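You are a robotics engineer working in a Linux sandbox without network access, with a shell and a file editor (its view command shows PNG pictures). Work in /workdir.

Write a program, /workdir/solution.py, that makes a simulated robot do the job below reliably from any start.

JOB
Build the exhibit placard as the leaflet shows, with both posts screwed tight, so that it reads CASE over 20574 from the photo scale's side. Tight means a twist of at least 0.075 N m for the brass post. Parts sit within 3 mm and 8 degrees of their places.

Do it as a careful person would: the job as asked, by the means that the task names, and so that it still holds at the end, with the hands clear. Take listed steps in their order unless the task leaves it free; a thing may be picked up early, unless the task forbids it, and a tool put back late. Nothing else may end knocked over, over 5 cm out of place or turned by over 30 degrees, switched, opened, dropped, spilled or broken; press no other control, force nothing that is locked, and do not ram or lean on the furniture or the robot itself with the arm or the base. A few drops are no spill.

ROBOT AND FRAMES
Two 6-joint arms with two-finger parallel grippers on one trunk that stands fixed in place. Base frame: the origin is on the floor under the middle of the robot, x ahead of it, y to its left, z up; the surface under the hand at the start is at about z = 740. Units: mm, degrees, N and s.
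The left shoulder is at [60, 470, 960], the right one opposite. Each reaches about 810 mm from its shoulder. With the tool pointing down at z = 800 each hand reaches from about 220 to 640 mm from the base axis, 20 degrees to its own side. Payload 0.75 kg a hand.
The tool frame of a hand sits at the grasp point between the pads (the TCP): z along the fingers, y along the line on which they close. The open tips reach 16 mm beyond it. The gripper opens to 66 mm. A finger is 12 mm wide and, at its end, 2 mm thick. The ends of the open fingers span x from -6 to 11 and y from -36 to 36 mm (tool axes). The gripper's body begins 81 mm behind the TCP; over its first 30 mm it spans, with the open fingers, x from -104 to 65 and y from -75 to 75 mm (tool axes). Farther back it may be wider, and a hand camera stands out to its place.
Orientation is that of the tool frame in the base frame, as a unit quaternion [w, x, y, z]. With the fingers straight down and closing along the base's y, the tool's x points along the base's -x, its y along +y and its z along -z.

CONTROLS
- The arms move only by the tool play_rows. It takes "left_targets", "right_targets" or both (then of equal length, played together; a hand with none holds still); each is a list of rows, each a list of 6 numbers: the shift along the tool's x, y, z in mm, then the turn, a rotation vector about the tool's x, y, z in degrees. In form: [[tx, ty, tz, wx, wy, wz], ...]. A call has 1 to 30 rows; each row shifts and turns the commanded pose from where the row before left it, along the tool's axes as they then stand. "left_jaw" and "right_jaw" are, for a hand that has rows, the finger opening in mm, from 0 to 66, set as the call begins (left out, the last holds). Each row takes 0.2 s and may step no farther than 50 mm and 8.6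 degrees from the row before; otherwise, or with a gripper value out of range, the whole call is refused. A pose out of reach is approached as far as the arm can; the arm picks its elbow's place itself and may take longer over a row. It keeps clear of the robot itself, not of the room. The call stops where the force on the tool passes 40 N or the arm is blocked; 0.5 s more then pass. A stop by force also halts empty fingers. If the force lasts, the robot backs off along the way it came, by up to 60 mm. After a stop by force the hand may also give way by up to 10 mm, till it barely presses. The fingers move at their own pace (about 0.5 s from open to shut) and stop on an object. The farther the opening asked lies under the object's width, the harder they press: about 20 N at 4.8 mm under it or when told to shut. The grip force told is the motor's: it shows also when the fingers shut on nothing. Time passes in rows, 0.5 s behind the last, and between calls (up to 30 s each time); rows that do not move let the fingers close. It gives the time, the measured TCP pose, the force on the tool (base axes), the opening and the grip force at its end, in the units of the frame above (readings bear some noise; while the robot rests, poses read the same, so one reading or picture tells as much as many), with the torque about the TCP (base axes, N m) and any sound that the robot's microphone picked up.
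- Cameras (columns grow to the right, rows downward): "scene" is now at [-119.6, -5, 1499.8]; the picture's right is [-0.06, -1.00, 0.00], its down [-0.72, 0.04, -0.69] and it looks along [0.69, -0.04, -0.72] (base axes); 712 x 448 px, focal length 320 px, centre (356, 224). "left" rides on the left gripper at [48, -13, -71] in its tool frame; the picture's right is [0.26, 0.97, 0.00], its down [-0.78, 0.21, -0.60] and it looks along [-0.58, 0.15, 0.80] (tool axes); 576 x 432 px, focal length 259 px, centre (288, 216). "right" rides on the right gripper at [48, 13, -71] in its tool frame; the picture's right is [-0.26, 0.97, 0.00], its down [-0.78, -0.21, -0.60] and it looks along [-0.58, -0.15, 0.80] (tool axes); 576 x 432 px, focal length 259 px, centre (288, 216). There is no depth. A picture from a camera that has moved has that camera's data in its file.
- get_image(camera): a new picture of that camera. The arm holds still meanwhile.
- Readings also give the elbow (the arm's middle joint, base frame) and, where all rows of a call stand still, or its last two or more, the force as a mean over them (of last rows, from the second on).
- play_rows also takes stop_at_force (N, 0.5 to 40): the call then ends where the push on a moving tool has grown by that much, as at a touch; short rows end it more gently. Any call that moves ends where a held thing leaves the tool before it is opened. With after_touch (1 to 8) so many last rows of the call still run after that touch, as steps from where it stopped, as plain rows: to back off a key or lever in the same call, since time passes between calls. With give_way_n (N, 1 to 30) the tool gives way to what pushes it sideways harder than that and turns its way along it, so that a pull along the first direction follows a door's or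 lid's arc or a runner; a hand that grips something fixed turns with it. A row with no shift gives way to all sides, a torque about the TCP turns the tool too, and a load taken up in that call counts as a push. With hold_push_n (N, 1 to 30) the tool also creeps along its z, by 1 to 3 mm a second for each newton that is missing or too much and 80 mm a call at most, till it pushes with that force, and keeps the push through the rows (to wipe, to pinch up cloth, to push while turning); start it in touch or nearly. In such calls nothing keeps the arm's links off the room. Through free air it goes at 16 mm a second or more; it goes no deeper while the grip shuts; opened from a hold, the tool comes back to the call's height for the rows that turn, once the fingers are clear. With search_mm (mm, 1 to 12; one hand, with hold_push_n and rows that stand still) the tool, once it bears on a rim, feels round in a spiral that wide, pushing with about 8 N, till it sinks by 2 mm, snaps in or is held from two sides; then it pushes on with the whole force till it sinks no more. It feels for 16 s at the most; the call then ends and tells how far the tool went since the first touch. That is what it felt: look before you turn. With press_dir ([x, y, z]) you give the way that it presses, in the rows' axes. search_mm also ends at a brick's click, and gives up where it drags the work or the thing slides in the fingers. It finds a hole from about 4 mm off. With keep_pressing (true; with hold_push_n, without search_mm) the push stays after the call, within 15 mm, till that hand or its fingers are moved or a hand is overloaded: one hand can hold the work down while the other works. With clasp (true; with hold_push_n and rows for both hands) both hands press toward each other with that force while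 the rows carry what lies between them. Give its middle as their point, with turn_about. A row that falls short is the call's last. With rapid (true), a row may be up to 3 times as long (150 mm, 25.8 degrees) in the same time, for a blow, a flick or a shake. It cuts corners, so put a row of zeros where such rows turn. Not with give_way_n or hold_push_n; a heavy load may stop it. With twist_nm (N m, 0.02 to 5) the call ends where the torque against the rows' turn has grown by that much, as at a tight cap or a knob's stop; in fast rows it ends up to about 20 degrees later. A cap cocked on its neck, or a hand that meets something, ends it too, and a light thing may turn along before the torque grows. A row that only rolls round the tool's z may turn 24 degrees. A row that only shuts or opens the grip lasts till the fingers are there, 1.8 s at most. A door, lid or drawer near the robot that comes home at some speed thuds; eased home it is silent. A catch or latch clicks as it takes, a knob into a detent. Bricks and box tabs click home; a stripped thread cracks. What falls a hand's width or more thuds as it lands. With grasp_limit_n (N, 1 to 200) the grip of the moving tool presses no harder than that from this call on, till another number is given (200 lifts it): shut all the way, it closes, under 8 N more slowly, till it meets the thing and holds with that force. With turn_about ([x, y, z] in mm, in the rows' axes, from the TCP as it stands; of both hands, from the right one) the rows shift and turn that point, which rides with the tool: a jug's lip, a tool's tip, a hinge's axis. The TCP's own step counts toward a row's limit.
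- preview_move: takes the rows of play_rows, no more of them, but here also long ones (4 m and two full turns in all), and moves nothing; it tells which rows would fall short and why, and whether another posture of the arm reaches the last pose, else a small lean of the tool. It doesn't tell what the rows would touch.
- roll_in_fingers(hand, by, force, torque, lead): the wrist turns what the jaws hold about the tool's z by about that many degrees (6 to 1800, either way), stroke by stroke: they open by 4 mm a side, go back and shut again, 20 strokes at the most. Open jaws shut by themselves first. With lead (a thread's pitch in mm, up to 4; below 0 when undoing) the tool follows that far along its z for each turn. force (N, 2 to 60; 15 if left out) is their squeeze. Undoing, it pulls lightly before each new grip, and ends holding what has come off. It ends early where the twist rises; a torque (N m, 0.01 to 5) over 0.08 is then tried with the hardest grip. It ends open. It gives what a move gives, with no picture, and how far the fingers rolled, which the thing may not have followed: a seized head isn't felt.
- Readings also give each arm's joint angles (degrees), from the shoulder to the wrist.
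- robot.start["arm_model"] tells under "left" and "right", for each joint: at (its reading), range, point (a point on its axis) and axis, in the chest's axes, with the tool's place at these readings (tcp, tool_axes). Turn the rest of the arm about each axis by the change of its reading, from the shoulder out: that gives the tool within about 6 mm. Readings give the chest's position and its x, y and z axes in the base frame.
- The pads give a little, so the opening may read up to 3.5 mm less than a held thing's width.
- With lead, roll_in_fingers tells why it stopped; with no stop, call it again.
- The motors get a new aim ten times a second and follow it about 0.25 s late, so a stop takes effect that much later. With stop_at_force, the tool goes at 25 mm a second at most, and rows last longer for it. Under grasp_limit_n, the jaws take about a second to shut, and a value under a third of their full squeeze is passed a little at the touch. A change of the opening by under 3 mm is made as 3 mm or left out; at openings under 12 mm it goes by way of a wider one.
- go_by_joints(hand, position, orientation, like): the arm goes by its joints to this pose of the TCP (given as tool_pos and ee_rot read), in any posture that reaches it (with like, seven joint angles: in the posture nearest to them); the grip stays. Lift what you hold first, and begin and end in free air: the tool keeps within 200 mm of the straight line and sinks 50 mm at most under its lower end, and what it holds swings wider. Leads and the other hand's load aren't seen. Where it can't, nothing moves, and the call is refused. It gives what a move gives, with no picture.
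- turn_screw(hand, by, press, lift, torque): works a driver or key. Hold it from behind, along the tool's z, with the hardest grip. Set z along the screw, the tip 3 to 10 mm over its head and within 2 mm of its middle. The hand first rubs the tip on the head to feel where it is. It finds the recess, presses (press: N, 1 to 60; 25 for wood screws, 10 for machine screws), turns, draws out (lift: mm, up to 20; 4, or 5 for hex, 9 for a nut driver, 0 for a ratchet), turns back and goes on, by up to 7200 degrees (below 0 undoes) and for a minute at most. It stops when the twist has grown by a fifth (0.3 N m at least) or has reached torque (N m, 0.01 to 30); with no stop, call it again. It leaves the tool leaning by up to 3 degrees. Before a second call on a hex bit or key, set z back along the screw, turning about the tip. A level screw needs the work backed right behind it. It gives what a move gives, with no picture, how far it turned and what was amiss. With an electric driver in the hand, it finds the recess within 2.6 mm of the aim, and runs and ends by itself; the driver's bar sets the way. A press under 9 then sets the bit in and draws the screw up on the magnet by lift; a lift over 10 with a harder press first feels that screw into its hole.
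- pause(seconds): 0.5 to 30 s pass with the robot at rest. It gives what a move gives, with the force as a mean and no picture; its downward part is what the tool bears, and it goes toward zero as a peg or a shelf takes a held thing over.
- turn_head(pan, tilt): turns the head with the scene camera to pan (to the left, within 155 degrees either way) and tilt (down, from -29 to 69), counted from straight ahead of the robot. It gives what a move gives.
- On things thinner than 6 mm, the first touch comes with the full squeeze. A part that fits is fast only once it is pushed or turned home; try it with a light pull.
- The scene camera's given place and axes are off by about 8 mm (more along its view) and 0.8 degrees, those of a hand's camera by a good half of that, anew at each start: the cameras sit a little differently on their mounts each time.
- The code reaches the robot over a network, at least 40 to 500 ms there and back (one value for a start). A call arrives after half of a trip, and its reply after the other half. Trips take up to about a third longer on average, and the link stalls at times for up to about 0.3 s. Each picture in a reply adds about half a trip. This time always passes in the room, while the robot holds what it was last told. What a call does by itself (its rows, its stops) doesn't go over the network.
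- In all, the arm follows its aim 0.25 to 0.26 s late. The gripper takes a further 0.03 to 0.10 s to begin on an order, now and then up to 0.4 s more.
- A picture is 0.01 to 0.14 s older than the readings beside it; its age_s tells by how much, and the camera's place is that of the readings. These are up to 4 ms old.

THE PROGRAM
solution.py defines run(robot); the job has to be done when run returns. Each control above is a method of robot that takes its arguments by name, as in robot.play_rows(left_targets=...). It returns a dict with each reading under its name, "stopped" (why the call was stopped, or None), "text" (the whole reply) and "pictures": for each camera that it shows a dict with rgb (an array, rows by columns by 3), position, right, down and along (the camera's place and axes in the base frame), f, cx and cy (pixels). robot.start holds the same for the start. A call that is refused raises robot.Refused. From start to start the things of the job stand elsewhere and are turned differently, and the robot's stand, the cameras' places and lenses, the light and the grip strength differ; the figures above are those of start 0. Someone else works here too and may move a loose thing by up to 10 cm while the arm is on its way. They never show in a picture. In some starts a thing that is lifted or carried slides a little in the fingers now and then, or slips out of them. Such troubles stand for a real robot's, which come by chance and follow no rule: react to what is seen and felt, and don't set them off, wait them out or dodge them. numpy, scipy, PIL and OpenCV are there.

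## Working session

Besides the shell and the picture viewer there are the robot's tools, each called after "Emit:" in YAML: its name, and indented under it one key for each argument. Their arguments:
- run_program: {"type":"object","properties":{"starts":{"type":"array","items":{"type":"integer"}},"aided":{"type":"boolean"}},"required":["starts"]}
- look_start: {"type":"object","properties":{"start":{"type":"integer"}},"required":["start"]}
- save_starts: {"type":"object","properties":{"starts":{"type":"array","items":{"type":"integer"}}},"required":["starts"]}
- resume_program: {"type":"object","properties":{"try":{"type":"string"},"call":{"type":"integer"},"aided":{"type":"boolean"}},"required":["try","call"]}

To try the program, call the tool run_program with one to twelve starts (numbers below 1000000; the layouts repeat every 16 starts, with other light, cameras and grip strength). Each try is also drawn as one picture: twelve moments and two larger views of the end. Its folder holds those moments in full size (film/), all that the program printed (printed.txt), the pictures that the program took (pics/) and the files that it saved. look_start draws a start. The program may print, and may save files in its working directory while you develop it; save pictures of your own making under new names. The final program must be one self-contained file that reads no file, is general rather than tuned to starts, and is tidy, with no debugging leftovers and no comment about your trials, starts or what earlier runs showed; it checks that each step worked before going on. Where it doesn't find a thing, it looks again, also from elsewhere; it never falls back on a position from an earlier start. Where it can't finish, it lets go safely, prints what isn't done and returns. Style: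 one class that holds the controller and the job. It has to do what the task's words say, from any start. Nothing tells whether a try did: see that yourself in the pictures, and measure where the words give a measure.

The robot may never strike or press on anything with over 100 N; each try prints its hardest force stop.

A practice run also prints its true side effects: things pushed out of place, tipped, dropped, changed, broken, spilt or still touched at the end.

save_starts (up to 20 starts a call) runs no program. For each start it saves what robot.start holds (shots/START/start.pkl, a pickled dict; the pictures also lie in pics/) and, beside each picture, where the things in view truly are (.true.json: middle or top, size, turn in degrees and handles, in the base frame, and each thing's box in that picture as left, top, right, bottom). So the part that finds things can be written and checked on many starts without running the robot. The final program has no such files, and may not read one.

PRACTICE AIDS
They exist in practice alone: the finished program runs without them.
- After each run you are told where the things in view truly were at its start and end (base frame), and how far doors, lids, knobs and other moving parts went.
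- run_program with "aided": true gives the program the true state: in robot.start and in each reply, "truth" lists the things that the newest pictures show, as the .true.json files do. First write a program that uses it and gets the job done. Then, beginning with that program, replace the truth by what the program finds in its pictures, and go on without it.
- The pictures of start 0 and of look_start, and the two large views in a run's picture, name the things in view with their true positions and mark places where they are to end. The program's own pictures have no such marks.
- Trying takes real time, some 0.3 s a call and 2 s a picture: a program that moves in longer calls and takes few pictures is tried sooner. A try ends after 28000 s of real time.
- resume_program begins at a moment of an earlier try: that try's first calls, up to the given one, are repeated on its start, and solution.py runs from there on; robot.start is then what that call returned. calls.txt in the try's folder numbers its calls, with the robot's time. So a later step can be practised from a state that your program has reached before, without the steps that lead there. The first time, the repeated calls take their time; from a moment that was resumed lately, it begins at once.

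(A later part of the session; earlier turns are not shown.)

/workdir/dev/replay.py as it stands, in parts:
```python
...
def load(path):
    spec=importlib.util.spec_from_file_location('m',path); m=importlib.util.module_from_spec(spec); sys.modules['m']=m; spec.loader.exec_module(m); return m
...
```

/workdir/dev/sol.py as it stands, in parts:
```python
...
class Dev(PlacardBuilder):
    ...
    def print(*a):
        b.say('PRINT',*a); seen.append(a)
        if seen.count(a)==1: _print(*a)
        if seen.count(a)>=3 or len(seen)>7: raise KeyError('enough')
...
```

Emit:
run_program:
  starts: [239,42,84,90,33,67,72,77]
  aided: true

```text
start 239: the program ran to its end; ended at 2415 s after 1082 calls; force stops 0; side effects: none; picture: runs/038_start239/film.png
truly, at the start (base frame, mm): placard base middle [459.0, -105.0, 754.0], turned -95.0 degrees; number tile middle [529.0, 93.0, 765.0], turned 23.0 degrees; number tile middle [330.0, 250.0, 765.0], turned -163.0 degrees; number tile middle [473.0, 359.0, 765.0], turned -118.0 degrees; number tile middle [294.0, 157.0, 765.0], turned -121.0 degrees; number tile middle [512.0, 157.0, 772.0], turned -90.0 degrees; letter tile middle [376.0, 418.0, 765.0], turned 74.0 degrees; letter tile middle [263.0, 230.0, 765.0], turned 88.0 degrees; letter tile middle [683.0, 209.0, 765.0], turned -167.0 degrees; letter tile middle [571.0, 337.0, 765.0], turned -7.0 degrees; letter rail middle [339.0, -91.0, 749.0], turned -84.0 degrees; title bar middle [582.0, -96.0, 758.0], turned 91.0 degrees; photo scale middle [377.0, -442.0, 748.0], turned -3.0 degrees; brass post middle [527.0, -317.0, 812.0], turned -102.0 degrees; brass post middle [515.0, -376.0, 812.0], turned -102.0 degrees; tile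 block middle [450.0, 215.0, 748.0], turned -90.0 degrees
truly, at the end (base frame, mm): placard base middle [460.0, -106.0, 754.0], turned -95.0 degrees; number tile middle [489.0, -12.0, 777.0], turned -95.0 degrees; number tile middle [484.0, -60.0, 777.0], turned -96.0 degrees; number tile middle [479.0, -107.0, 777.0], turned -95.0 degrees; number tile middle [475.0, -156.0, 777.0], turned -96.0 degrees; number tile middle [471.0, -203.0, 777.0], turned -95.0 degrees; letter tile middle [488.0, -36.0, 837.0], turned -95.0 degrees; letter tile middle [484.0, -83.0, 837.0], turned -95.0 degrees; letter tile middle [478.0, -132.0, 837.0], turned -95.0 degrees; letter tile middle [474.0, -179.0, 837.0], turned -95.0 degrees; letter rail middle [481.0, -107.0, 815.0], turned -95.0 degrees; title bar middle [480.0, -107.0, 884.0], turned 85.0 degrees; photo scale middle [430.0, -104.0, 772.0], turned 85.0 degrees; brass post middle [493.0, 30.0, 822.0], turned 167.0 degrees; brass post middle [467.0, -245.0, 822.0], turned -160.0 degrees; powder jar middle [365.0, -655.0, 763.0], turned -90.0 degrees
Setback: the scale isn't in its place.
Setback: forced wipe.
Not done: a rail isn't seen in its place.

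start 42: the program ran to its end; ended at 2438 s after 1048 calls; force stops 0; side effects: none; picture: runs/038_start42/film.png
truly, at the start (base frame, mm): placard base middle [496.0, 85.0, 754.0], turned -89.0 degrees; number tile middle [354.0, 235.0, 765.0], turned -158.0 degrees; number tile middle [638.0, 422.0, 765.0], turned 15.0 degrees; number tile middle [306.0, 417.0, 765.0], turned -33.0 degrees; number tile middle [577.0, 322.0, 765.0], turned -38.0 degrees; number tile middle [578.0, 441.0, 765.0], turned 105.0 degrees; letter tile middle [294.0, 243.0, 765.0], turned 153.0 degrees; letter tile middle [633.0, 327.0, 765.0], turned -98.0 degrees; letter tile middle [629.0, 234.0, 765.0], turned -21.0 degrees; letter tile middle [608.0, 78.0, 765.0], turned 81.0 degrees; letter rail middle [374.0, -3.0, 749.0], turned -92.0 degrees; title bar middle [637.0, -137.0, 758.0], turned -86.0 degrees; photo scale middle [400.0, -271.0, 748.0], turned -135.0 degrees; brass post middle [530.0, -145.0, 812.0], turned -86.0 degrees; brass post middle [535.0, -204.0, 812.0], turned -86.0 degrees; tile block middle [450.0, 365.0, 748.0], turned -90.0 degrees
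truly, at the end (base frame, mm): placard base middle [495.0, 84.0, 754.0], turned -89.0 degrees; number tile middle [514.0, 180.0, 777.0], turned -89.0 degrees; number tile middle [514.0, 133.0, 777.0], turned -89.0 degrees; number tile middle [516.0, 84.0, 777.0], turned -89.0 degrees; number tile middle [517.0, 36.0, 777.0], turned -89.0 degrees; number tile middle [517.0, -12.0, 777.0], turned -89.0 degrees; letter tile middle [514.0, 158.0, 837.0], turned -89.0 degrees; letter tile middle [516.0, 109.0, 837.0], turned -89.0 degrees; letter tile middle [516.0, 61.0, 837.0], turned -89.0 degrees; letter tile middle [517.0, 13.0, 837.0], turned -89.0 degrees; letter rail middle [516.0, 86.0, 815.0], turned -89.0 degrees; title bar middle [516.0, 84.0, 884.0], turned -89.0 degrees; photo scale middle [465.0, 85.0, 772.0], turned 91.0 degrees; brass post middle [513.0, 223.0, 822.0], turned -73.0 degrees; brass post middle [518.0, -53.0, 822.0], turned -58.0 degrees; powder jar middle [365.0, -505.0, 763.0], turned -90.0 degrees
Setback: the title has slipped out.
Setback: a scale doesn't look right from the front.
Setback: the scale isn't in its place.
Setback: forced wipe.
The placard is built.

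start 84: the program ran to its end; ended at 2425 s after 1240 calls; force stops 0; side effects: none; picture: runs/038_start84/film.png
truly, at the start (base frame, mm): placard base middle [527.0, 56.0, 754.0], turned -92.0 degrees; number tile middle [566.0, 374.0, 765.0], turned -155.0 degrees; number tile middle [387.0, 80.0, 765.0], turned 60.0 degrees; number tile middle [419.0, 145.0, 765.0], turned -34.0 degrees; number tile middle [429.0, 195.0, 765.0], turned -47.0 degrees; number tile middle [560.0, 281.0, 765.0], turned -160.0 degrees; letter tile middle [320.0, 317.0, 765.0], turned -134.0 degrees; letter tile middle [499.0, 530.0, 765.0], turned 13.0 degrees; letter tile middle [306.0, 376.0, 765.0], turned -66.0 degrees; letter tile middle [706.0, 328.0, 765.0], turned -62.0 degrees; letter rail middle [337.0, 47.0, 749.0], turned -89.0 degrees; title bar middle [631.0, 130.0, 758.0], turned -90.0 degrees; photo scale middle [317.0, -236.0, 748.0], turned -73.0 degrees; brass post middle [468.0, -231.0, 812.0], turned -84.0 degrees; brass post middle [474.0, -291.0, 812.0], turned -84.0 degrees; tile block middle [450.0, 365.0, 748.0], turned -90.0 degrees
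truly, at the end (base frame, mm): placard base middle [523.0, 56.0, 754.0], turned -91.0 degrees; number tile middle [545.0, 152.0, 777.0], turned -90.0 degrees; number tile middle [544.0, 103.0, 777.0], turned -91.0 degrees; number tile middle [543.0, 55.0, 777.0], turned -91.0 degrees; number tile middle [542.0, 7.0, 777.0], turned -91.0 degrees; number tile middle [542.0, -40.0, 777.0], turned -91.0 degrees; letter tile middle [546.0, 128.0, 837.0], turned -91.0 degrees; letter tile middle [545.0, 79.0, 837.0], turned -91.0 degrees; letter tile middle [544.0, 31.0, 837.0], turned -91.0 degrees; letter tile middle [543.0, -16.0, 837.0], turned -91.0 degrees; letter rail middle [544.0, 56.0, 815.0], turned -91.0 degrees; title bar middle [544.0, 56.0, 884.0], turned 89.0 degrees; photo scale middle [494.0, 57.0, 772.0], turned -91.0 degrees; brass post middle [545.0, 194.0, 822.0], turned -110.0 degrees; brass post middle [540.0, -82.0, 822.0], turned -176.0 degrees; powder jar middle [365.0, -505.0, 763.0], turned -90.0 degrees
Setback: the base is not where it was.
Setback: a scale doesn't look right from the front.
Setback: the scale isn't in its place.
Setback: the scale is not where it was.
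Setback: forced wipe.
Setback: the scale had to be drawn free.
n(seen)>7: raise KeyError('enough')
                                        ^^^^^^^^^^^^^^^^^^^^^^^^
KeyError: 'enough'

start 90: the program ran to its end; ended at 1974 s after 976 calls; force stops 0; side effects: none; picture: runs/038_start90/film.png
truly, at the start (base frame, mm): placard base middle [496.0, 85.0, 754.0], turned -88.0 degrees; number tile middle [354.0, 235.0, 765.0], turned -158.0 degrees; number tile middle [638.0, 422.0, 765.0], turned 15.0 degrees; number tile middle [305.0, 417.0, 765.0], turned -33.0 degrees; number tile middle [577.0, 322.0, 765.0], turned -38.0 degrees; number tile middle [578.0, 441.0, 765.0], turned 105.0 degrees; letter tile middle [294.0, 243.0, 765.0], turned 153.0 degrees; letter tile middle [633.0, 327.0, 765.0], turned -98.0 degrees; letter tile middle [628.0, 234.0, 765.0], turned -21.0 degrees; letter tile middle [608.0, 79.0, 765.0], turned 81.0 degrees; letter rail middle [374.0, -3.0, 749.0], turned -92.0 degrees; title bar middle [637.0, -137.0, 758.0], turned -86.0 degrees; photo scale middle [400.0, -270.0, 748.0], turned -135.0 degrees; brass post middle [530.0, -144.0, 812.0], turned -86.0 degrees; brass post middle [535.0, -204.0, 812.0], turned -86.0 degrees; post block middle [534.0, -176.0, 758.0], turned -86.0 degrees
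truly, at the end (base frame, mm): placard base middle [495.0, 84.0, 754.0], turned -89.0 degrees; number tile middle [513.0, 181.0, 777.0], turned -89.0 degrees; number tile middle [514.0, 133.0, 777.0], turned -89.0 degrees; number tile middle [515.0, 85.0, 777.0], turned -89.0 degrees; number tile middle [516.0, 36.0, 777.0], turned -88.0 degrees; number tile middle [517.0, -12.0, 777.0], turned -89.0 degrees; letter tile middle [515.0, 156.0, 837.0], turned -88.0 degrees; letter tile middle [516.0, 108.0, 837.0], turned -89.0 degrees; letter tile middle [517.0, 60.0, 837.0], turned -89.0 degrees; letter tile middle [518.0, 12.0, 837.0], turned -89.0 degrees; letter rail middle [516.0, 84.0, 815.0], turned -89.0 degrees; title bar middle [515.0, 84.0, 884.0], turned -89.0 degrees; photo scale middle [465.0, 83.0, 772.0], turned 91.0 degrees; brass post middle [512.0, 223.0, 822.0], turned -147.0 degrees; brass post middle [518.0, -53.0, 822.0], turned 137.0 degrees; powder jar middle [365.0, -505.0, 763.0], turned -90.0 degrees
Setback: forced wipe.
The placard is built.

start 33: the program ran to its end; ended at 1521 s after 853 calls; force stops 0; side effects: none; picture: runs/038_start33/film.png
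truly, at the start (base frame, mm): placard base middle [474.0, 52.0, 754.0], turned -87.0 degrees; number tile middle [308.0, 534.0, 765.0], turned -62.0 degrees; number tile middle [304.0, 402.0, 765.0], turned -69.0 degrees; number tile middle [604.0, 355.0, 765.0], turned 58.0 degrees; number tile middle [307.0, 465.0, 765.0], turned -175.0 degrees; number tile middle [632.0, 12.0, 765.0], turned -100.0 degrees; letter tile middle [613.0, 213.0, 765.0], turned 16.0 degrees; letter tile middle [310.0, 305.0, 765.0], turned 106.0 degrees; letter tile middle [617.0, 273.0, 765.0], turned 8.0 degrees; letter tile middle [290.0, 261.0, 765.0], turned -5.0 degrees; letter rail middle [322.0, 23.0, 749.0], turned -95.0 degrees; title bar middle [565.0, 70.0, 758.0], turned -90.0 degrees; photo scale middle [424.0, -232.0, 748.0], turned -81.0 degrees; brass post middle [634.0, -183.0, 812.0], turned -92.0 degrees; brass post middle [632.0, -243.0, 812.0], turned -92.0 degrees; tile block middle [450.0, 365.0, 748.0], turned -90.0 degrees
truly, at the end (base frame, mm): placard base middle [475.0, 52.0, 754.0], turned -87.0 degrees; number tile middle [489.0, 149.0, 777.0], turned -87.0 degrees; number tile middle [492.0, 100.0, 777.0], turned -87.0 degrees; number tile middle [495.0, 52.0, 777.0], turned -87.0 degrees; number tile middle [498.0, 4.0, 777.0], turned -87.0 degrees; number tile middle [501.0, -44.0, 777.0], turned -86.0 degrees; letter tile middle [491.0, 123.0, 837.0], turned -85.0 degrees; letter tile middle [494.0, 75.0, 837.0], turned -87.0 degrees; letter tile middle [496.0, 28.0, 837.0], turned -87.0 degrees; letter tile middle [499.0, -20.0, 837.0], turned -86.0 degrees; letter rail middle [495.0, 52.0, 815.0], turned -87.0 degrees; title bar middle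 [495.0, 52.0, 884.0], turned -86.0 degrees; photo scale middle [450.0, 50.0, 775.0], turned -87.0 degrees; brass post middle [486.0, 191.0, 822.0], turned -87.0 degrees; brass post middle [503.0, -85.0, 822.0], turned -106.0 degrees; powder jar middle [365.0, -505.0, 763.0], turned -90.0 degrees
Setback: the scale isn't in its place.
Setback: no grip on the scale can be reached.
n(seen)>7: raise KeyError('enough')
                                        ^^^^^^^^^^^^^^^^^^^^^^^^
KeyError: 'enough'

start 67: the program ran to its end; ended at 1735 s after 810 calls; force stops 0; side effects: none; picture: runs/038_start67/film.png
truly, at the start (base frame, mm): placard base middle [439.0, -28.0, 754.0], turned -89.0 degrees; number tile middle [305.0, 178.0, 765.0], turned -119.0 degrees; number tile middle [397.0, 407.0, 765.0], turned -119.0 degrees; number tile middle [636.0, -131.0, 765.0], turned -71.0 degrees; number tile middle [671.0, 202.0, 765.0], turned 141.0 degrees; number tile middle [633.0, 85.0, 765.0], turned 160.0 degrees; letter tile middle [534.0, -103.0, 765.0], turned 107.0 degrees; letter tile middle [318.0, 333.0, 765.0], turned -24.0 degrees; letter tile middle [589.0, 288.0, 765.0], turned 141.0 degrees; letter tile middle [579.0, 211.0, 765.0], turned 158.0 degrees; letter rail middle [310.0, -50.0, 749.0], turned -104.0 degrees; title bar middle [581.0, -40.0, 758.0], turned 89.0 degrees; photo scale middle [462.0, -386.0, 748.0], turned 109.0 degrees; brass post middle [602.0, -285.0, 812.0], turned -64.0 degrees; brass post middle [628.0, -339.0, 812.0], turned -64.0 degrees; swab carton middle [395.0, 640.0, 750.0], turned -6.0 degrees
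truly, at the end (base frame, mm): placard base middle [438.0, -28.0, 754.0], turned -90.0 degrees; number tile middle [458.0, 69.0, 777.0], turned -90.0 degrees; number tile middle [458.0, 20.0, 777.0], turned -90.0 degrees; number tile middle [458.0, -27.0, 777.0], turned -90.0 degrees; number tile middle [459.0, -75.0, 777.0], turned -90.0 degrees; number tile middle [459.0, -124.0, 777.0], turned -89.0 degrees; letter tile middle [278.0, 33.0, 746.0], turned -31.0 degrees; letter tile middle [459.0, -4.0, 837.0], turned -90.0 degrees; letter tile middle [460.0, -51.0, 837.0], turned -90.0 degrees; letter tile middle [460.0, -99.0, 837.0], turned -89.0 degrees; letter rail middle [459.0, -28.0, 815.0], turned -90.0 degrees; title bar middle [581.0, -40.0, 758.0], turned 89.0 degrees; photo scale middle [462.0, -386.0, 748.0], turned 109.0 degrees; brass post middle [457.0, 110.0, 822.0], turned 23.0 degrees; brass post middle [459.0, -166.0, 822.0], turned -60.0 degrees; powder jar middle [365.0, -605.0, 763.0], turned -90.0 degrees
Setback: the right arm was stopped on its way (stopped in row 24 (right hand): the held thing left the tool; the commanded pose is now the measured one).
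Setback: the fingers don't get round the letter.
n(seen)>7: raise KeyError('enough')
                                        ^^^^^^^^^^^^^^^^^^^^^^^^
KeyError: 'enough'

start 72: the program ran to its end; ended at 2119 s after 1034 calls; force stops 0; side effects: none; picture: runs/038_start72/film.png
truly, at the start (base frame, mm): placard base middle [418.0, 63.0, 754.0], turned -81.0 degrees; number tile middle [318.0, 456.0, 765.0], turned 128.0 degrees; number tile middle [563.0, 141.0, 765.0], turned -23.0 degrees; number tile middle [591.0, 332.0, 765.0], turned -155.0 degrees; number tile middle [291.0, 268.0, 765.0], turned -101.0 degrees; number tile middle [320.0, 330.0, 765.0], turned -92.0 degrees; letter tile middle [671.0, 406.0, 765.0], turned 177.0 degrees; letter tile middle [580.0, 387.0, 765.0], turned -139.0 degrees; letter tile middle [497.0, 501.0, 765.0], turned 24.0 degrees; letter tile middle [613.0, 216.0, 765.0], turned -177.0 degrees; letter rail middle [290.0, -44.0, 749.0], turned -92.0 degrees; title bar middle [613.0, -69.0, 758.0], turned -88.0 degrees; photo scale middle [401.0, -314.0, 748.0], turned -84.0 degrees; brass post middle [502.0, -220.0, 812.0], turned -100.0 degrees; brass post middle [492.0, -280.0, 812.0], turned -100.0 degrees; tile block middle [450.0, 365.0, 748.0], turned -90.0 degrees
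truly, at the end (base frame, mm): placard base middle [420.0, 63.0, 754.0], turned -83.0 degrees; number tile middle [427.0, 160.0, 777.0], turned -82.0 degrees; number tile middle [433.0, 113.0, 777.0], turned -83.0 degrees; number tile middle [440.0, 65.0, 777.0], turned -83.0 degrees; number tile middle [446.0, 19.0, 777.0], turned -82.0 degrees; number tile middle [453.0, -30.0, 777.0], turned -83.0 degrees; letter tile middle [431.0, 138.0, 837.0], turned -82.0 degrees; letter tile middle [436.0, 90.0, 837.0], turned -82.0 degrees; letter tile middle [444.0, 42.0, 837.0], turned -82.0 degrees; letter tile middle [450.0, -5.0, 837.0], turned -82.0 degrees; letter rail middle [440.0, 66.0, 815.0], turned -82.0 degrees; title bar middle [440.0, 67.0, 884.0], turned -83.0 degrees; photo scale middle [390.0, 59.0, 772.0], turned -83.0 degrees; brass post middle [422.0, 203.0, 822.0], turned -118.0 degrees; brass post middle [458.0, -71.0, 822.0], turned -121.0 degrees; powder jar middle [365.0, -505.0, 763.0], turned -90.0 degrees
Setback: the scale isn't in its place.
Setback: the scale is not where it was.
Setback: forced wipe.
Setback: the scale had to be drawn free.
n(seen)>7: raise KeyError('enough')
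                                        ^^^^^^^^^^^^^^^^^^^^^^^^
KeyError: 'enough'

start 77: the program ran to its end; ended at 1716 s after 854 calls; force stops 0; side effects: none; picture: runs/038_start77/film.png
truly, at the start (base frame, mm): placard base middle [432.0, -36.0, 754.0], turned -87.0 degrees; number tile middle [493.0, 415.0, 765.0], turned -131.0 degrees; number tile middle [279.0, -41.0, 765.0], turned -93.0 degrees; number tile middle [587.0, 154.0, 765.0], turned -148.0 degrees; number tile middle [657.0, 250.0, 765.0], turned 18.0 degrees; number tile middle [331.0, 354.0, 765.0], turned -5.0 degrees; letter tile middle [639.0, 368.0, 765.0], turned 82.0 degrees; letter tile middle [286.0, 196.0, 765.0], turned 114.0 degrees; letter tile middle [285.0, 272.0, 765.0], turned -59.0 degrees; letter tile middle [645.0, 178.0, 765.0], turned -118.0 degrees; letter rail middle [340.0, -30.0, 749.0], turned -90.0 degrees; title bar middle [585.0, -59.0, 758.0], turned -94.0 degrees; photo scale middle [328.0, -306.0, 748.0], turned -126.0 degrees; brass post middle [557.0, -271.0, 812.0], turned -98.0 degrees; brass post middle [549.0, -330.0, 812.0], turned -98.0 degrees; tile block middle [450.0, 265.0, 748.0], turned -90.0 degrees
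truly, at the end (base frame, mm): placard base middle [432.0, -35.0, 754.0], turned -86.0 degrees; number tile middle [446.0, 62.0, 777.0], turned -87.0 degrees; number tile middle [449.0, 13.0, 777.0], turned -86.0 degrees; number tile middle [452.0, -33.0, 777.0], turned -86.0 degrees; number tile middle [455.0, -83.0, 777.0], turned -86.0 degrees; number tile middle [458.0, -129.0, 777.0], turned -86.0 degrees; letter tile middle [448.0, 38.0, 837.0], turned -87.0 degrees; letter tile middle [451.0, -10.0, 837.0], turned -87.0 degrees; letter tile middle [453.0, -57.0, 837.0], turned -87.0 degrees; letter tile middle [456.0, -104.0, 837.0], turned -87.0 degrees; letter rail middle [451.0, -33.0, 815.0], turned -87.0 degrees; title bar middle [452.0, -34.0, 884.0], turned -86.0 degrees; photo scale middle [405.0, -36.0, 774.0], turned -86.0 degrees; brass post middle [443.0, 104.0, 822.0], turned -152.0 degrees; brass post middle [460.0, -172.0, 822.0], turned -127.0 degrees; swab carton middle [395.0, 640.0, 750.0], turned -6.0 degrees
Setback: the scale isn't in its place.
n(seen)>7: raise KeyError('enough')
                                        ^^^^^^^^^^^^^^^^^^^^^^^^
KeyError: 'enough'
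```

```bash
cd /workdir && ls runs | grep 038 | tr '\n' ' '; echo; for s in 33 77 72 84; do echo "=== $s"; n=$(grep -n "SPOILED" runs/038_start$s/notes.txt | head -1 | cut -d: -f1); tail -n +$n runs/038_start$s/notes.txt | grep -E "SPOILED|SITS|PRINT|>> (tuck|review|pick|put)|BLIND|PLAN|ADOPT|track . scale|<" | cut -c1-150 | head -48; done
```

```text
038_start239 038_start33 038_start42 038_start67 038_start72 038_start77 038_start84 038_start90 
=== 33
828 SPOILED [-0.28  4.62  0.21 -0.04  0.17 -0.07]
832    track r scale 4 True  0.98 n178 s26 [-1.2  6.2  2.4 19.5  0.3  0.1]
832 SITS False [-0.86  4.88  1.85 19.27  0.27  0.11] [([449.0, 51.0, 775.0], 17)]
834    track r scale 4 True  0.95 n195 s0 [ 0.2  1.   0.4 -0.5 -0.1  0. ]
834 SITS False [-0.59  5.73  2.6  18.85  0.14  0.09] [([449.0, 51.0, 775.0], 17)]
836    track r scale 4 True  0.97 n200 s0 [-0.2  0.3 -0.   0.3 -0.1 -0.1]
836 SITS False [-0.79  6.03  2.65 19.19  0.09  0.01] [([449.0, 51.0, 775.0], 17)]
836 PRINT Setback: the scale isn't in its place.
838    track s scale 4 True  0.99 n202 s0 [-0.   1.3 -0.5 -0.4  0.6  0.3]
838 >> tuck ('scale', 4) t=1482
847    track l scale 4 True  0.99 n269 s12 [-0.2  7.1  2.8 20.3 -0.1  0.1]
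847 SITS False [-0.18  7.03  2.87 20.27 -0.14  0.09] [([450.0, 50.0, 775.0], 18)]
849    track l scale 4 True  0.95 n174 s0 [ 0.3 -0.6 -0.5 -2.4  0.2 -0. ]
849 SITS False [ 0.14  6.62  2.19 17.96  0.01  0.07] [([450.0, 50.0, 775.0], 18)]
849 PRINT Setback: the scale isn't in its place.
851    track s scale 4 True  1.00 n204 s0 [ 0.3  1.4 -0.8 -0.4 -0.1 -0.1]
851 SITS False [ 0.36  7.77  2.24 17.57 -0.05 -0.02] [([450.0, 50.0, 775.0], 18)]
851 >> put ('scale', 4) t=1515
851 PRINT Setback: no grip on the scale can be reached.
852    track s scale 4 True  1.00 n204 s0 [ 0.   0.4 -0.8 -0.1 -0.  -0. ]
852 SITS False [ 0.34  8.07  1.88 17.5  -0.08 -0.05] [([450.0, 50.0, 775.0], 18)]
852 >> put ('scale', 4) t=1515
852 PRINT Setback: no grip on the scale can be reached.
853    track s scale 4 True  1.00 n204 s0 [ 0.   0.3 -0.8 -0.1 -0.  -0. ]
853 SITS False [ 0.34  8.32  1.55 17.45 -0.09 -0.07] [([450.0, 50.0, 775.0], 18)]
853 >> put ('scale', 4) t=1515
853 PRINT Setback: no grip on the scale can be reached.
    h=super().plan(part,seat,*a,**k); s.say('PLAN',part.kind,part.number,h.arm.hand,'w',h.width,'pad',apply(h.grip,PAD).round(),'lean %.0f off %.0f'%(
=== 77
822 SPOILED [ 0.24  2.62 -1.14 -0.09 -0.13 -0.11]
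826    track r scale 4 True  0.98 n202 s20 [-1.5  5.1  1.7 17.8  0.5 -0. ]
826 SITS False [-1.21  4.13  1.37 17.62  0.41 -0.04] [([405.0, -36.0, 774.0], 15)]
828    track r scale 4 True  0.97 n196 s0 [ 0.6  0.2  0.4 -1.8 -0.4  0. ]
828 SITS False [-0.58  4.14  1.89 15.86  0.04 -0.08] [([405.0, -36.0, 774.0], 15)]
830    track r scale 4 True  0.95 n196 s0 [ 0.  -0.3  0.3 -1.2 -0.  -0.2]
830 SITS False [-0.55  3.8   2.07 14.68  0.03 -0.31] [([405.0, -36.0, 774.0], 15)]
830 PRINT Setback: the scale isn't in its place.
832    track s scale 4 True  1.00 n205 s0 [-0.1  1.1  0.3 -0.4  0.6  0.2]
832 >> tuck ('scale', 4) t=1651
840    track r scale 4 True  0.98 n266 s10 [-0.5  5.5  2.  21.4  0.1  0.1]
840 SITS False [-0.47  5.36  2.01 21.35  0.07  0.07] [([405.0, -36.0, 774.0], 15)]
842    track r scale 4 True  0.97 n199 s1 [-0.1 -1.   0.3 -3.7  0.1 -0.1]
842 SITS False [-0.57  4.28  1.96 17.73  0.14  0.03] [([405.0, -36.0, 774.0], 15)]
842 PRINT Setback: the scale isn't in its place.
844    track s scale 4 True  1.00 n204 s0 [-0.   1.   0.4 -0.4  0.6  0. ]
844 >> tuck ('scale', 4) t=1687
852    track r scale 4 True  0.98 n267 s8 [-0.7  4.5  2.1 18.9  0.1  0. ]
852 SITS False [-0.73  4.44  2.08 18.92  0.09  0.04] [([405.0, -36.0, 774.0], 15)]
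854    track r scale 4 True  0.97 n200 s0 [-0.1 -0.3  0.  -1.6 -0.   0. ]
854 SITS False [-0.84  4.1   1.98 17.39  0.07  0.04] [([405.0, -36.0, 774.0], 15)]
854 PRINT Setback: the scale isn't in its place.
=== 72
839 SPOILED [ 0.17  2.75 -1.    0.24  0.29  0.53]
843    track r scale 4 True  0.98 n203 s22 [ 0.4  5.   2.4 18.8  0.4  0.6]
843 SITS False [ 0.28  3.93  1.85 18.63  0.37  0.54] [([393.0, 60.0, 775.0], 16)]
845    track r scale 4 True  0.96 n197 s0 [ 0.3  0.3 -0.2 -2.  -0.3  0.2]
845 SITS False [ 0.63  4.4   1.9  16.68  0.07  0.67] [([393.0, 60.0, 775.0], 16)]
847    track r scale 4 True  0.96 n195 s0 [-0.5  0.1  0.4  0.4  0.  -0.1]
847 SITS False [ 0.05  4.38  2.41 17.11  0.12  0.62] [([393.0, 60.0, 775.0], 16)]
847 PRINT Setback: the scale isn't in its place.
849    track s scale 4 True  1.00 n203 s0 [-0.5  1.5 -0.1 -0.4  0.6 -0.2]
851    track l scale 4 True  0.99 n201 s1 [ 0.1  0.  -0.1 -0.3 -0.6  0.5]
853    track l scale 4 True  0.99 n201 s0 [ 0.2 -0.2 -0.  -0.1 -0.1  0. ]
861 >> put ('scale', 4) t=1625
861 PLAN scale 4 left w 24 pad [ 0.  0. 20.] lean -0 off 0 take 0.4 give 1.6 
861 >> pick ('scale', 4) t=1625
863    track l scale 4 False  0.46 n94 s32 [ -0.4  -0.8 -14.2  -1.7  -2.5   3.2] 0.38 n76 s19 [ -1.6  -0.5 -11.1  -1.   -4.1   3.6]
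863 PRINT Setback: the scale is not where it was.
867    track s scale 4 True  0.99 n270 s0 [-0.1  0.4 -0.8 -0.  -0.1 -0.4]
867 ADOPT s scale 4 True [326. 187. 740.] -77 0  [0.84 0.67] share 0.99
869    track l scale 4 True  1.00 n262 s0 [ 1.9  0.2  0.  -0.2 -0.   0.3]
871    track l scale 4 True  0.90 n243 s1 [-1.2  1.  -0.7 -0.1  0.1  0.1]
874    track l scale 4 True  0.97 n221 s1 [ 0.9 -0.1  0.2 -0.  -0.   0.2]
877    track l scale 4 True  0.93 n253 s2 [-0.3  1.6 -0.4  0.  -0.   0.1]
877 >> put ('scale', 4) t=1669
877 PLAN scale 4 left w 24 pad [-36.   0.  20.] lean -0 off 0 take 4.4 give 4.5 
877 >> pick ('scale', 4) t=1669
879    track l scale 4 True  1.00 n253 s0 [ 0.2 -0.   0.2  0.1  0.  -0. ]
881    track l scale 4 True  1.00 n251 s0 [-0.  -0.1 -0.   0.  -0.1  0. ]
887    track l scale 4 True  0.99 n234 s4 [-0.   0.2 -0.2 -0.2 -0.2  0.8]
890    track l scale 4 True  0.99 n234 s0 [-0.  -0.  -0.1 -0.2  0.   0. ]
892    track l scale 4 True  1.00 n235 s0 [ 0.  -0.1 -0.  -0.1 -0.   0. ]
894    track l scale 4 True  0.99 n234 s0 [ 0.  -0.1 -0.  -0.1 -0.  -0. ]
903    track l scale 4 True  0.98 n232 s2 [ 0.  -0.1  0.1 -0.1 -0.1 -0.2]
905    track l scale 4 True  0.98 n232 s1 [-0.  -0.1  0.1 -0.1 -0.1 -0.1]
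907    track l scale 4 True  0.99 n233 s1 [-0.  -0.1  0.  -0.  -0.  -0.1]
909    track l scale 4 True  0.99 n233 s0 [ 0.  -0.   0.1 -0.  -0.1 -0.1]
913    track l scale 4 True  0.97 n249 s1 [-0.1 -1.7 -0.5  0.1 -0.  -0.1]
913 SITS True [-0.1  -1.35 -0.39  0.11 -0.01 -0.1 ] [([391.0, 60.0, 772.0], 0)]
913 >> review t=1719
915    track l scale 4 True  0.98 n202 s1 [-0.5  0.5 -0.  -0.5 -0.   0.3]
917    track l scale 4 True  0.96 n130 s1 [-0.5  0.2 -0.  -0.9 -0.1 -0.3]
917 SITS True [-1.29 -0.94 -0.2  -1.17 -0.04  0.13] [([391.0, 60.0, 772.0], 0)]
917 PRINT Setback: forced wipe.
919    track s scale 4 True  0.99 n204 s0 [ 0.1  1.1  0.3 -0.2  0.5  0.1]
921    track l scale 4 True  0.99 n196 s1 [ 1.5 -1.3  0.3  0.5 -0.3 -0.5]
923    track l scale 4 True  0.97 n189 s2 [-0.1 -0.  -0.7  0.2 -0.3  0.5]
925    track l scale 4 True  0.99 n191 s1 [ 1.  -0.  -0.6  0.2 -0.  -0.2]
927    track l scale 4 True  0.97 n199 s1 [-0.9  0.2 -0.5 -0.1 -0.  -0. ]
929    track l scale 4 True  0.97 n149 s8 [ 0.4 -1.  -0.9  0.  -0.4  0.3]
=== 84
1090 SPOILED [-0.53  4.21  1.12  0.47 -0.05  0.21]
1094    track r scale 4 True  0.82 n183 s3 [ 0.6  1.8  0.2  7.  -0.5 -0. ]
1094 SITS False [ 0.37  1.43  0.22  6.95 -0.44  0.01] [([497.0, 57.0, 775.0], 16)]
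1094 BLIND would say False
1094 >> review t=2054
1096    track r scale 4 True  0.97 n195 s7 [-0.2  2.6  1.1  4.1  0.2 -0.1]
1098    track r scale 4 True  0.94 n101 s3 [-0.9 -0.8  1.4  0.7  0.3 -0.2]
1098 SITS False [-0.91  2.68  2.82 11.73  0.1  -0.26] [([497.0, 57.0, 775.0], 16)]
1098 PRINT Setback: a scale doesn't look right from the front.
1101    track s scale 4 True  0.97 n200 s1 [ 0.9  1.2  0.2 -0.4  0.4  0.3]
1101 >> tuck ('scale', 4) t=2073
1110    track l scale 4 True  0.99 n269 s9 [ 0.9  5.3  2.4 19.8 -0.1 -0. ]
1110 SITS False [ 0.84  5.25  2.4  19.76 -0.14 -0.05] [([497.0, 56.0, 775.0], 16)]
1112    track l scale 4 True  0.96 n192 s0 [-0.1 -0.7  0.2 -2.3 -0.  -0.1]
1112 SITS False [ 0.66  4.55  2.36 17.53 -0.15 -0.14] [([497.0, 56.0, 775.0], 16)]
1112 PRINT Setback: the scale isn't in its place.
1114    track s scale 4 True  0.99 n202 s0 [ 0.7  0.8  0.5 -0.3  0.4  0.1]
1114 >> tuck ('scale', 4) t=2108
1126    track l scale 4 True  0.99 n263 s9 [ 0.8  4.8  2.1 20.4  0.   0.1]
1126 SITS False [ 0.75  4.69  2.13 20.39  0.04  0.05] [([496.0, 56.0, 774.0], 15)]
1128    track l scale 4 True  0.95 n196 s1 [-0.1 -1.   0.5 -3.9 -0.2 -0.2]
1128 SITS False [ 0.64  3.57  2.27 16.57 -0.18 -0.2 ] [([496.0, 56.0, 774.0], 15)]
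1128 PRINT Setback: the scale isn't in its place.
1130    track s scale 4 True  0.97 n199 s0 [ 0.9  1.1  0.2 -0.3 -0.1 -0.3]
1132    track r scale 4 True  0.99 n201 s1 [-0.2 -0.  -1.3 -0.5  0.1  0.4]
1134    track r scale 4 True  0.98 n209 s1 [ 0.4 -0.2 -0.3  0.  -0.1 -0.1]
1141 >> put ('scale', 4) t=2177
1141 PLAN scale 4 left w 24 pad [ 0.  0. 20.] lean -0 off 0 take 0.2 give 1.6 
1141 >> pick ('scale', 4) t=2177
1144    track l scale 4 False  0.26 n55 s32 [-6.  16.4 -3.4 -1.   6.6 -0.3] 0.39 n81 s18 [-10.1  19.2 -11.1   2.7   7.6  -0.2]
1144 PRINT Setback: the scale is not where it was.
1146 ADOPT s scale 4 False [663. -21. 752.] -86 90  [0.56 0.64] share 0.82
1146 ADOPT s scale 4 False [672. 160. 752.] 76 90  [0.51 0.58] share 0.82
1146    track s scale 4 True  0.99 n157 s1 [ 0.9  0.2 -1.2 -0.7  1.6 -0.1]
1146 ADOPT s scale 4 True [390. 136. 752.] -92 90  [0.38 0.79] share 0.99
1148    track l scale 4 False  0.55 n87 s0 [-0.8 -0.4 -0.2 -0.  -0.1 -0.1]
1148    track l scale 4 True  1.00 n158 s6 [ 0.4 -1.3  3.2  1.1  1.6  0.4]
1148 ADOPT l scale 4 True [400. 135. 756.] -94 180  [0.55 0.96 0.76] share 1.00
1151    track l scale 4 True  1.00 n146 s3 [ 0.1  2.1  1.3 -0.   0.3 -0.3]
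1153    track l scale 4 True  0.99 n157 s4 [ 0.7 -2.1  0.4  0.2  0.1  0.3]
1155    track l scale 4 True  1.00 n158 s2 [ 1.2  0.2  0.6 -0.1  0.2 -0. ]
1155 >> put ('scale', 4) t=2226
1155 PLAN scale 4 left w 24 pad [-30.   0.   1.] lean 180 off 0 take 4.0 give inf station [431.  -6. 943.] -115 135
1155 >> pick ('scale', 4) t=2226
1158    track l scale 4 True  1.00 n92 s1 [ 0.3 -0.5 -0.6  0.   0.1 -0.1]
1160    track l scale 4 True  1.00 n90 s0 [-0.3  0.1  0.2  0.  -0.   0. ]
1166    track l scale 4 True  1.00 n75 s0 [-0.   0.1 -0.1 -0.1  0.1  0.2]
1168    track l scale 4 True  0.84 n63 s0 [ 0.1 -0.  -0.1  0.   0.  -0. ] 0.84 n62 s0 [ 0.3 -0.1 -0.2  0.1 -0.  -0. ]
```

```bash
cd /workdir && cat src/g_plan.py
```

```text
    # ------------------------------------------------------------ choosing grips

    def pose_costs(self, arm, tools, gaps, solid):
        """How awkward each tool pose is; infinite where it is out of reach or has no room."""
        lean = tilt(tools @ DOWN)
        costs, fit = np.full(lean.shape, np.inf), lean < 66
        q = self.joints_for(arm, tools[fit])
        reached = joint_room(q) > 0
        fit[fit], q = reached, q[reached]
        free = self.room(arm, q, np.broadcast_to(gaps, fit.shape)[fit], solid, enough=10.)
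        stretch = np.maximum(JOINT_RANGE[0, 2] + 24 - q[:, 2], 0) / 24
        costs[fit] = (2 * np.maximum(1 - joint_room(q) / 12, 0) ** 2 + stretch ** 2 + (lean[fit] / 45) ** 2
                      + np.where(free > 1, 2 * (1 - free / 10) ** 2, np.inf))
        return costs

    def slack(self, part, poses):
        """Grips turned askew by as much as the jaws will square up, wide or narrow, with costs and extra openings."""
        if part.kind in TILES:
            axis, angles, usual, widening = self.where(part)[2, :3], np.array([0, -13, 13, -26, 26]), 16, .6
        else:
            angles = np.array([0, -6, 6, -12, 12, -20, 20] if part.kind in BARS else [0])
            axis, usual, widening = X, 7, .3
        pads = pose(place=apply(poses, PAD))
        angles, narrow = (column[:, None] for column in grid(angles, (0, 1)))
        return (pads @ turn(axis, angles) @ inv(pads) @ poses, (angles / usual) ** 2 + 2.5 * narrow,
                abs(angles) * widening - 9 * narrow)

    def holds(self, part, seat, at_start, at_seat):
        """The arms' every grip on a part, with the best way to take it and the best turn of it in its seat."""
        T, goals, found = self.where(part), self.where(seat.parent) @ seat.T @ part.shape.spins, []
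        for arm in self.arms.values():
            poses, widths, costs = part.shape.grips
            if arm.held is part:
                poses = np.vstack([poses, [inv(part.link.value)]])
                widths, costs = np.r_[widths, arm.width], np.r_[costs, 0]
            approaches, askew, extra = self.slack(part, poses)
            openings = np.minimum(widths + SPREAD + extra, OPEN)
            take = np.maximum(*[self.pose_costs(arm, T @ approaches @ shift(z=-back), openings, at_start)
                                for back in (0, 55)]) + askew + costs
            for missed in arm.misses:
                take += 5 * np.exp(-((T @ approaches - missed) ** 2 @ [4, 4, 4, 1 / 900]).sum(-1))
            if arm.held is part:
                take[:], take[0, -1] = np.inf, 0
            elif self.other(arm).held is part:
                take += 2 if len(part.shape.passes) else np.inf
            give = np.maximum(*[self.pose_costs(arm, shift(z=up) @ goals[:, None] @ poses, widths + RELEASE, at_seat)
                                for up in (0, seat.hover)])
            give += costs + (1 - goals[:, None, :3, 0] @ T[:3, 0]) / 20
            # A post goes into its hole held by the collar, and a bar from above.
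            give[:, (widths < 12) | (tilt(poses @ DOWN) > 66)] = np.inf
            found += [Record(arm=arm, grip=poses[i], width=widths[i], cost=costs[i], station=None, aloft=False,
                             take=take[first, i], approach=approaches[first, i], opening=openings[first, i],
                             give=give[last, i], spin=part.shape.spins[last])
                      for i, (first, last) in enumerate(zip(take.argmin(0), give.argmin(0)))]
        return found

    def stations(self, part, avoid=boxes(), aloft=False):
        """Poses in which a part could rest on a free piece of the table, or be passed from hand to hand."""
        draw, count, shape = self.rng.uniform, 3000, part.shape
        if aloft:
            places = shift(draw(280, 440, count), draw(-90, 90, count), TABLE + draw(130, 230, count))
            ways = self.rng.choice(shape.passes, count)
        else:
            places = shift(draw(235, 600, count), draw(-420, 520, count), TABLE)
            rests = shape.rests[1:] if part.kind == "post" else np.vstack([shape.rests[[0, 0, 0]], shape.rests])
            ways = self.rng.choice(rests, count)
        poses = places @ turn(Z, draw(-180, 180, count)) @ ways
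        frames, halves = moved(poses[:, None], shape.solid)
        free = clearance(frames, halves, joined([self.kits, self.stand, self.part_solids([part]), avoid])) > 22
        nearest = (frames[..., 0, 3] - (abs(frames[..., 0, :3]) * halves).sum(-1)).min(1)
        return poses[free & (nearest > 240)][:250 if aloft else 800]

    @staticmethod
    def clashes(giver, takers):
        """For each taker's hold, infinity if the giver's hand is in its way."""
        frames, halves = gripper_boxes(takers[0].arm.hand, np.array([hold.width + SPREAD for hold in takers]))
        solid = moved(giver.grip, gripper_boxes(giver.arm.hand, giver.width + RELEASE))
        free = clearance(np.array([hold.grip for hold in takers])[:, None] @ frames, halves, solid, 20.)
        return np.where(free > 10, 2 - free / 10, np.inf)

    def detours(self, part, holds, relay, solid, avoid, passable):
        """For each hold, the cost of the best way on to the seat that begins with a station, and that station."""
        grounded = self.stations(part, avoid)
        stations = np.vstack([grounded, self.stations(part, aloft=True)]) if passable else grounded
        if not len(stations):
            return np.full(len(holds), np.inf), None, None
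        aloft = np.arange(len(stations)) >= len(grounded)
        tolls = relay + 4 * (tilt(stations) > 5) * (~aloft | (part.kind != "post"))
        reach = np.array([self.pose_costs(hold.arm, stations @ hold.grip, hold.width + SPREAD, solid)
                          for hold in holds])
        give, extra = np.array([[hold.give, hold.cost] for hold in holds]).T
        passing = np.flatnonzero(np.isfinite(reach[:, aloft]).any(1))
        takers = {i: [k for k in passing if holds[k].arm is not holds[i].arm] for i in passing}
        clashes = {i: self.clashes(holds[i], [holds[k] for k in takers[i]]) for i in passing if takers[i]}
        costs = np.full(reach.shape, np.inf)
        for _ in range(3):
            taken = reach + (np.minimum(give, costs.min(1)) + extra)[:, None]
            onward = np.tile(np.where(aloft, np.inf, taken.min(0)), (len(holds), 1))
            for i, clash in clashes.items():
                onward[i, aloft] = (taken[takers[i]][:, aloft] + clash[:, None]).min(0)
            costs = tolls + reach + onward
        return costs.min(1), stations[costs.argmin(1)], aloft[costs.argmin(1)]

    def plan_drag(self, part):
        """A hold off the middle of a bar, with a handier station to which it can be drawn; or None."""
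        T, around, options = self.where(part), self.obstacles([], [part]), []
        poses, widths, _ = part.shape.grips
        for arm, share in itertools.product(self.arms.values(), (-.9, -.65, -.4, .4, .65, .9)):
            grips = shift(share * part.shape.solid[1][0, 0] - apply(poses, PAD)[:, 0]) @ poses
            approaches, askew, extra = self.slack(part, grips)
            openings = np.minimum(widths + SPREAD + extra, OPEN)
            costs = askew + np.maximum(*[self.pose_costs(arm, T @ approaches @ shift(z=-back), openings, around)
                                         for back in (0, 55)])
            k, i = np.unravel_index(costs.argmin(), costs.shape)
            for way in turn(Z, np.arange(0, 360, 30) + heading(T))[:, :2, 0] if np.isfinite(costs[k, i]) else ():
                places = shift(*np.outer(way, np.arange(0, 161, 20))) @ T
                free = clearance(*moved(shift(z=4) @ places[:, None], part.shape.solid), around, 6.)
                fit = (free > free[0] - 1) & self.workable(places[:, :3, 3] - 40 * X)
                fit &= np.isfinite(self.pose_costs(arm, places @ approaches[k, i], openings[k, i], around))
                for station in places[np.logical_and.accumulate(fit)][:0:-3]:
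                    after = min(self.pose_costs(taker, station @ poses, widths + SPREAD, around).min(initial=12)
                                for taker in self.arms.values())
                    far = norm(station[:2, 3] - T[:2, 3])
                    if after < HOPELESS or far > 50:
                        options.append(Record(arm=arm, grip=grips[i], approach=approaches[k, i], width=widths[i],
                                              opening=openings[k, i], station=station,
                                              cost=costs[k, i] + 2 * after - far / 200))
        return min(options, key=lambda hold: hold.cost, default=None)

    def plan_rake(self, part):
        """An arm, and its tool poses, for drawing a part toward free space with the shut fingertips; or None."""
        T, middle, around, options = self.where(part), self.middle(part), self.obstacles([], [part]), []
        frames, halves = moved(T, part.shape.solid)
        spin, roll, lean = grid((90, 270), (-36, -18, 0, 18, 36), (-40, -20, 0, 20))
        tips = turn(Z, spin) @ turn(X, roll) @ turn(Y, lean) @ DOWN @ shift(-4, 0, -17.5)
        swings = np.where(spin[:, None] == spin, np.hypot(roll[:, None] - roll, lean[:, None] - lean) / 20, np.inf)
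        top = middle[2] + (abs(frames[:, 2, :3]) * halves).sum(1).max()
        heights = np.maximum(top + np.array([15, -4, -7, -20]), TABLE + 6)
        beside, grazed = joined([self.kits, self.stand, self.part_solids([part])]), (around[0], around[1] - 2.5)
        for facing in turn(Z, np.arange(0, 360, 20)):
            way, steps = facing[:3, 0], np.arange(0, 61, 5)
            places = shift(*np.outer(way[:2], steps)) @ T
            free = clearance(*moved(places[:, None], part.shape.solid), beside, 25.)
            free = free[np.logical_and.accumulate((free > free[0] - 1) & self.workable(places[:, :3, 3] - 40 * X))]
            if not len(free) or free.max() < free[0] + 5:
                continue
            rear = (halves[0] / np.maximum(abs(way @ frames[0, :3, :3]), 1e-3)).min()
            for arm, behind in itertools.product(self.arms.values(), (6, 2, -2)):
                along = np.array([-behind, -behind, 2 - behind, steps[free.argmax()]]) - rear
                points = np.c_[middle[:2] + np.outer(along, way[:2]), heights]
                tools = (pose(place=points) @ facing)[:, None] @ tips
                costs = self.pose_costs(arm, tools, 0, grazed)
                # The fingers may lean one way to get behind the part, and another at the stroke's end.
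                costs = costs[:3].max(0)[:, None] + costs[3] + swings
                first, last = np.unravel_index(costs.argmin(), costs.shape)
                if np.isfinite(costs.min()):
                    options.append(Record(arm=arm, tools=tools[range(4), [first, first, first, last]],
                                          cost=costs.min() - (behind + free.max()) / 3))
        return min(options, key=lambda stroke: stroke.cost, default=None)

    def plan(self, part, seat, relay=RELAY, later=None, avoid=boxes()):
        """The hold for a part's next move: to its seat, or else to a station on the way there.

        `relay` is the cost of a station. With `later`, the obstacles as they will be at the part's turn,
        the move is always to a station, which keeps off the boxes `avoid`.
        """
        now = self.obstacles([], [part])
        holds = self.holds(part, seat, self.obstacles([arm for arm in self.arms.values() if arm.held is part], [part]),
                           later or now)
        take, give = np.array([[hold.take, hold.give] for hold in holds]).T
        totals = take + (np.inf if later else give)
        best, least = holds[totals.argmin()], totals.min()
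        if least > relay + take.min() + give.min() + 1:
            costs, stations, aloft = self.detours(part, holds, relay, joined([now, later or boxes()]), avoid,
                                                  len(part.shape.passes) and not later)
            first = (take + costs).argmin()
            if take[first] + costs[first] < least:
                best, least = holds[first], take[first] + costs[first]
                best.station, best.aloft = stations[first], aloft[first]
        if not np.isfinite(least):
            raise Setback("no grip on the %s can be reached" % part.kind)
        return best
```

```bash
cd /workdir && cat > dev/tk.py <<'E'
import sys,pickle,numpy as np
r,a,b=sys.argv[1],int(sys.argv[2]),int(sys.argv[3])
st,log=pickle.load(open('/workdir/runs/%s/log.pkl'%r,'rb'))
for i in range(a,b+1):
    n,args,rep=log[i-1]
    h='left' if 'left_targets' in args or args.get('hand')=='left' or args.get('camera')=='left' else 'right'
    T=[(t['centre'],t['tilt']) for t in rep.get('truth',[]) if t['name']==(sys.argv[4] if len(sys.argv)>4 else 'photo scale')]
    print(i,n,h,len(args.get(h+'_targets',[])),args.get(h+'_jaw',''),rep.get(h+'_tool_pos'),'F',rep.get(h+'_force'),'gap',rep.get(h+'_finger_gap'),T[:4],rep.get('stopped') or '')
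E
python3 dev/tk.py 038_start77 833 839; echo; python3 dev/tk.py 038_start33 839 846; echo; python3 dev/tk.py 038_start72 853 862; sed -n '/^847 PRINT/,/^863 PRINT/p' runs/038_start72/notes.txt | grep -v "track" | cut -c1-150
```

```text
833 play_rows right 29 66.0 [368.5, -29.6, 849.3] F [-2.5, -4.3, 0.3] gap 66.0 [([405.0, -36.0, 774.0], 15)] 
834 get_image right 0  None F None gap None [([405.0, -36.0, 774.0], 15)] 
835 play_rows right 6 0.0 [391.6, -29.5, 806.5] F [-3.0, -4.9, 0.8] gap 0.0 [([405.0, -36.0, 774.0], 15)] 
836 play_rows right 6  [393.4, -27.8, 798.0] F [-4.1, -5.9, 5.6] gap 0.0 [([405.0, -36.0, 775.0], 15)] 
837 play_rows right 6  [389.0, -28.8, 797.0] F [3.3, 4.9, -0.6] gap 0.0 [([405.0, -36.0, 774.0], 15)] 
838 play_rows right 20  [372.6, -31.4, 850.3] F [2.2, 5.6, -2.3] gap 0.0 [([405.0, -36.0, 774.0], 15)] 
839 play_rows right 20 66.0 [325.4, -26.1, 899.6] F [0.8, 0.6, -3.0] gap 66.0 [([405.0, -36.0, 774.0], 15)] 

839 play_rows left 27 66.0 [416.7, 48.9, 842.1] F [-2.6, 5.3, 1.0] gap 65.9 [([449.0, 51.0, 775.0], 17)] 
840 get_image left 0  None F None gap None [([449.0, 51.0, 775.0], 17)] 
841 play_rows left 5 0.0 [439.4, 50.8, 802.0] F [-4.7, 5.6, 0.5] gap 0.0 [([449.0, 51.0, 775.0], 17)] 
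842 play_rows left 2  [440.3, 52.2, 799.8] F [-0.9, 0.5, 2.3] gap 0.0 [([449.0, 51.0, 775.0], 17)] 
843 play_rows left 5  [441.4, 50.9, 794.0] F [-0.3, -1.1, 4.8] gap 0.0 [([451.0, 50.0, 775.0], 18)] 
844 play_rows left 6  [440.0, 51.2, 793.5] F [5.4, -5.0, 6.9] gap 0.0 [([450.0, 50.0, 775.0], 22)] 
845 play_rows left 20  [418.8, 49.3, 849.0] F [3.7, -5.9, -1.6] gap 0.0 [([450.0, 50.0, 775.0], 18)] 
846 play_rows left 9 66.0 [378.8, 64.6, 863.6] F [-0.5, 0.3, -3.2] gap 65.5 [([450.0, 50.0, 775.0], 18)] 

853 get_image left 0  None F None gap None [([393.0, 60.0, 775.0], 16)] 
854 play_rows left 4  [375.1, 147.5, 791.0] F [-2.0, 2.4, 1.3] gap 38.7 [([393.0, 60.0, 775.0], 16)] 
855 play_rows left 2  [376.0, 146.4, 791.0] F [-4.2, 4.6, 1.2] gap 39.0 [([393.0, 60.0, 775.0], 16)] 
856 play_rows left 2  [376.3, 145.6, 791.1] F [-5.2, 4.0, 1.9] gap 39.3 [([393.0, 60.0, 775.0], 16)] 
857 play_rows left 5 0.0 [379.5, 145.6, 793.1] F [-2.5, 3.3, 0.6] gap 23.5 [([397.0, 61.0, 776.0], 22)] 
858 play_rows left 28  [286.8, 267.9, 796.8] F [4.6, -4.3, -3.0] gap 23.3 [([303.0, 184.0, 779.0], 24)] 
859 play_rows left 2  [287.8, 267.0, 797.3] F [-1.8, 2.4, 2.3] gap 23.3 [([304.0, 183.0, 780.0], 25)] 
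860 play_rows left 4 36.0 [287.9, 266.5, 797.3] F [-1.6, 2.5, 0.8] gap 36.3 [([323.0, 183.0, 748.0], 0)] 
861 play_rows left 8  [267.3, 263.5, 841.5] F [3.4, -3.2, -3.2] gap 36.3 [([323.0, 183.0, 748.0], 0)] 
862 play_rows left 7 44.0 [269.0, 176.1, 855.3] F [-1.9, 4.5, 0.8] gap 44.3 [([323.0, 183.0, 748.0], 0)] 
847 PRINT Setback: the scale isn't in its place.
847 >> recover t=1588
847 >> survey t=1588
849 TILES [(8, 'S', '0.90'), (9, 'A', '2.03'), (10, 'C', '1.40'), (11, 'E', '2.06'), (12, '0', '0.88'), (13, '4', '1.14'), (14, '7', '2.24'), (15, '2'
861 >> put ('scale', 4) t=1625
861 PLAN scale 4 left w 24 pad [ 0.  0. 20.] lean -0 off 0 take 0.4 give 1.6 
861 >> pick ('scale', 4) t=1625
863 PRINT Setback: the scale is not where it was.
```

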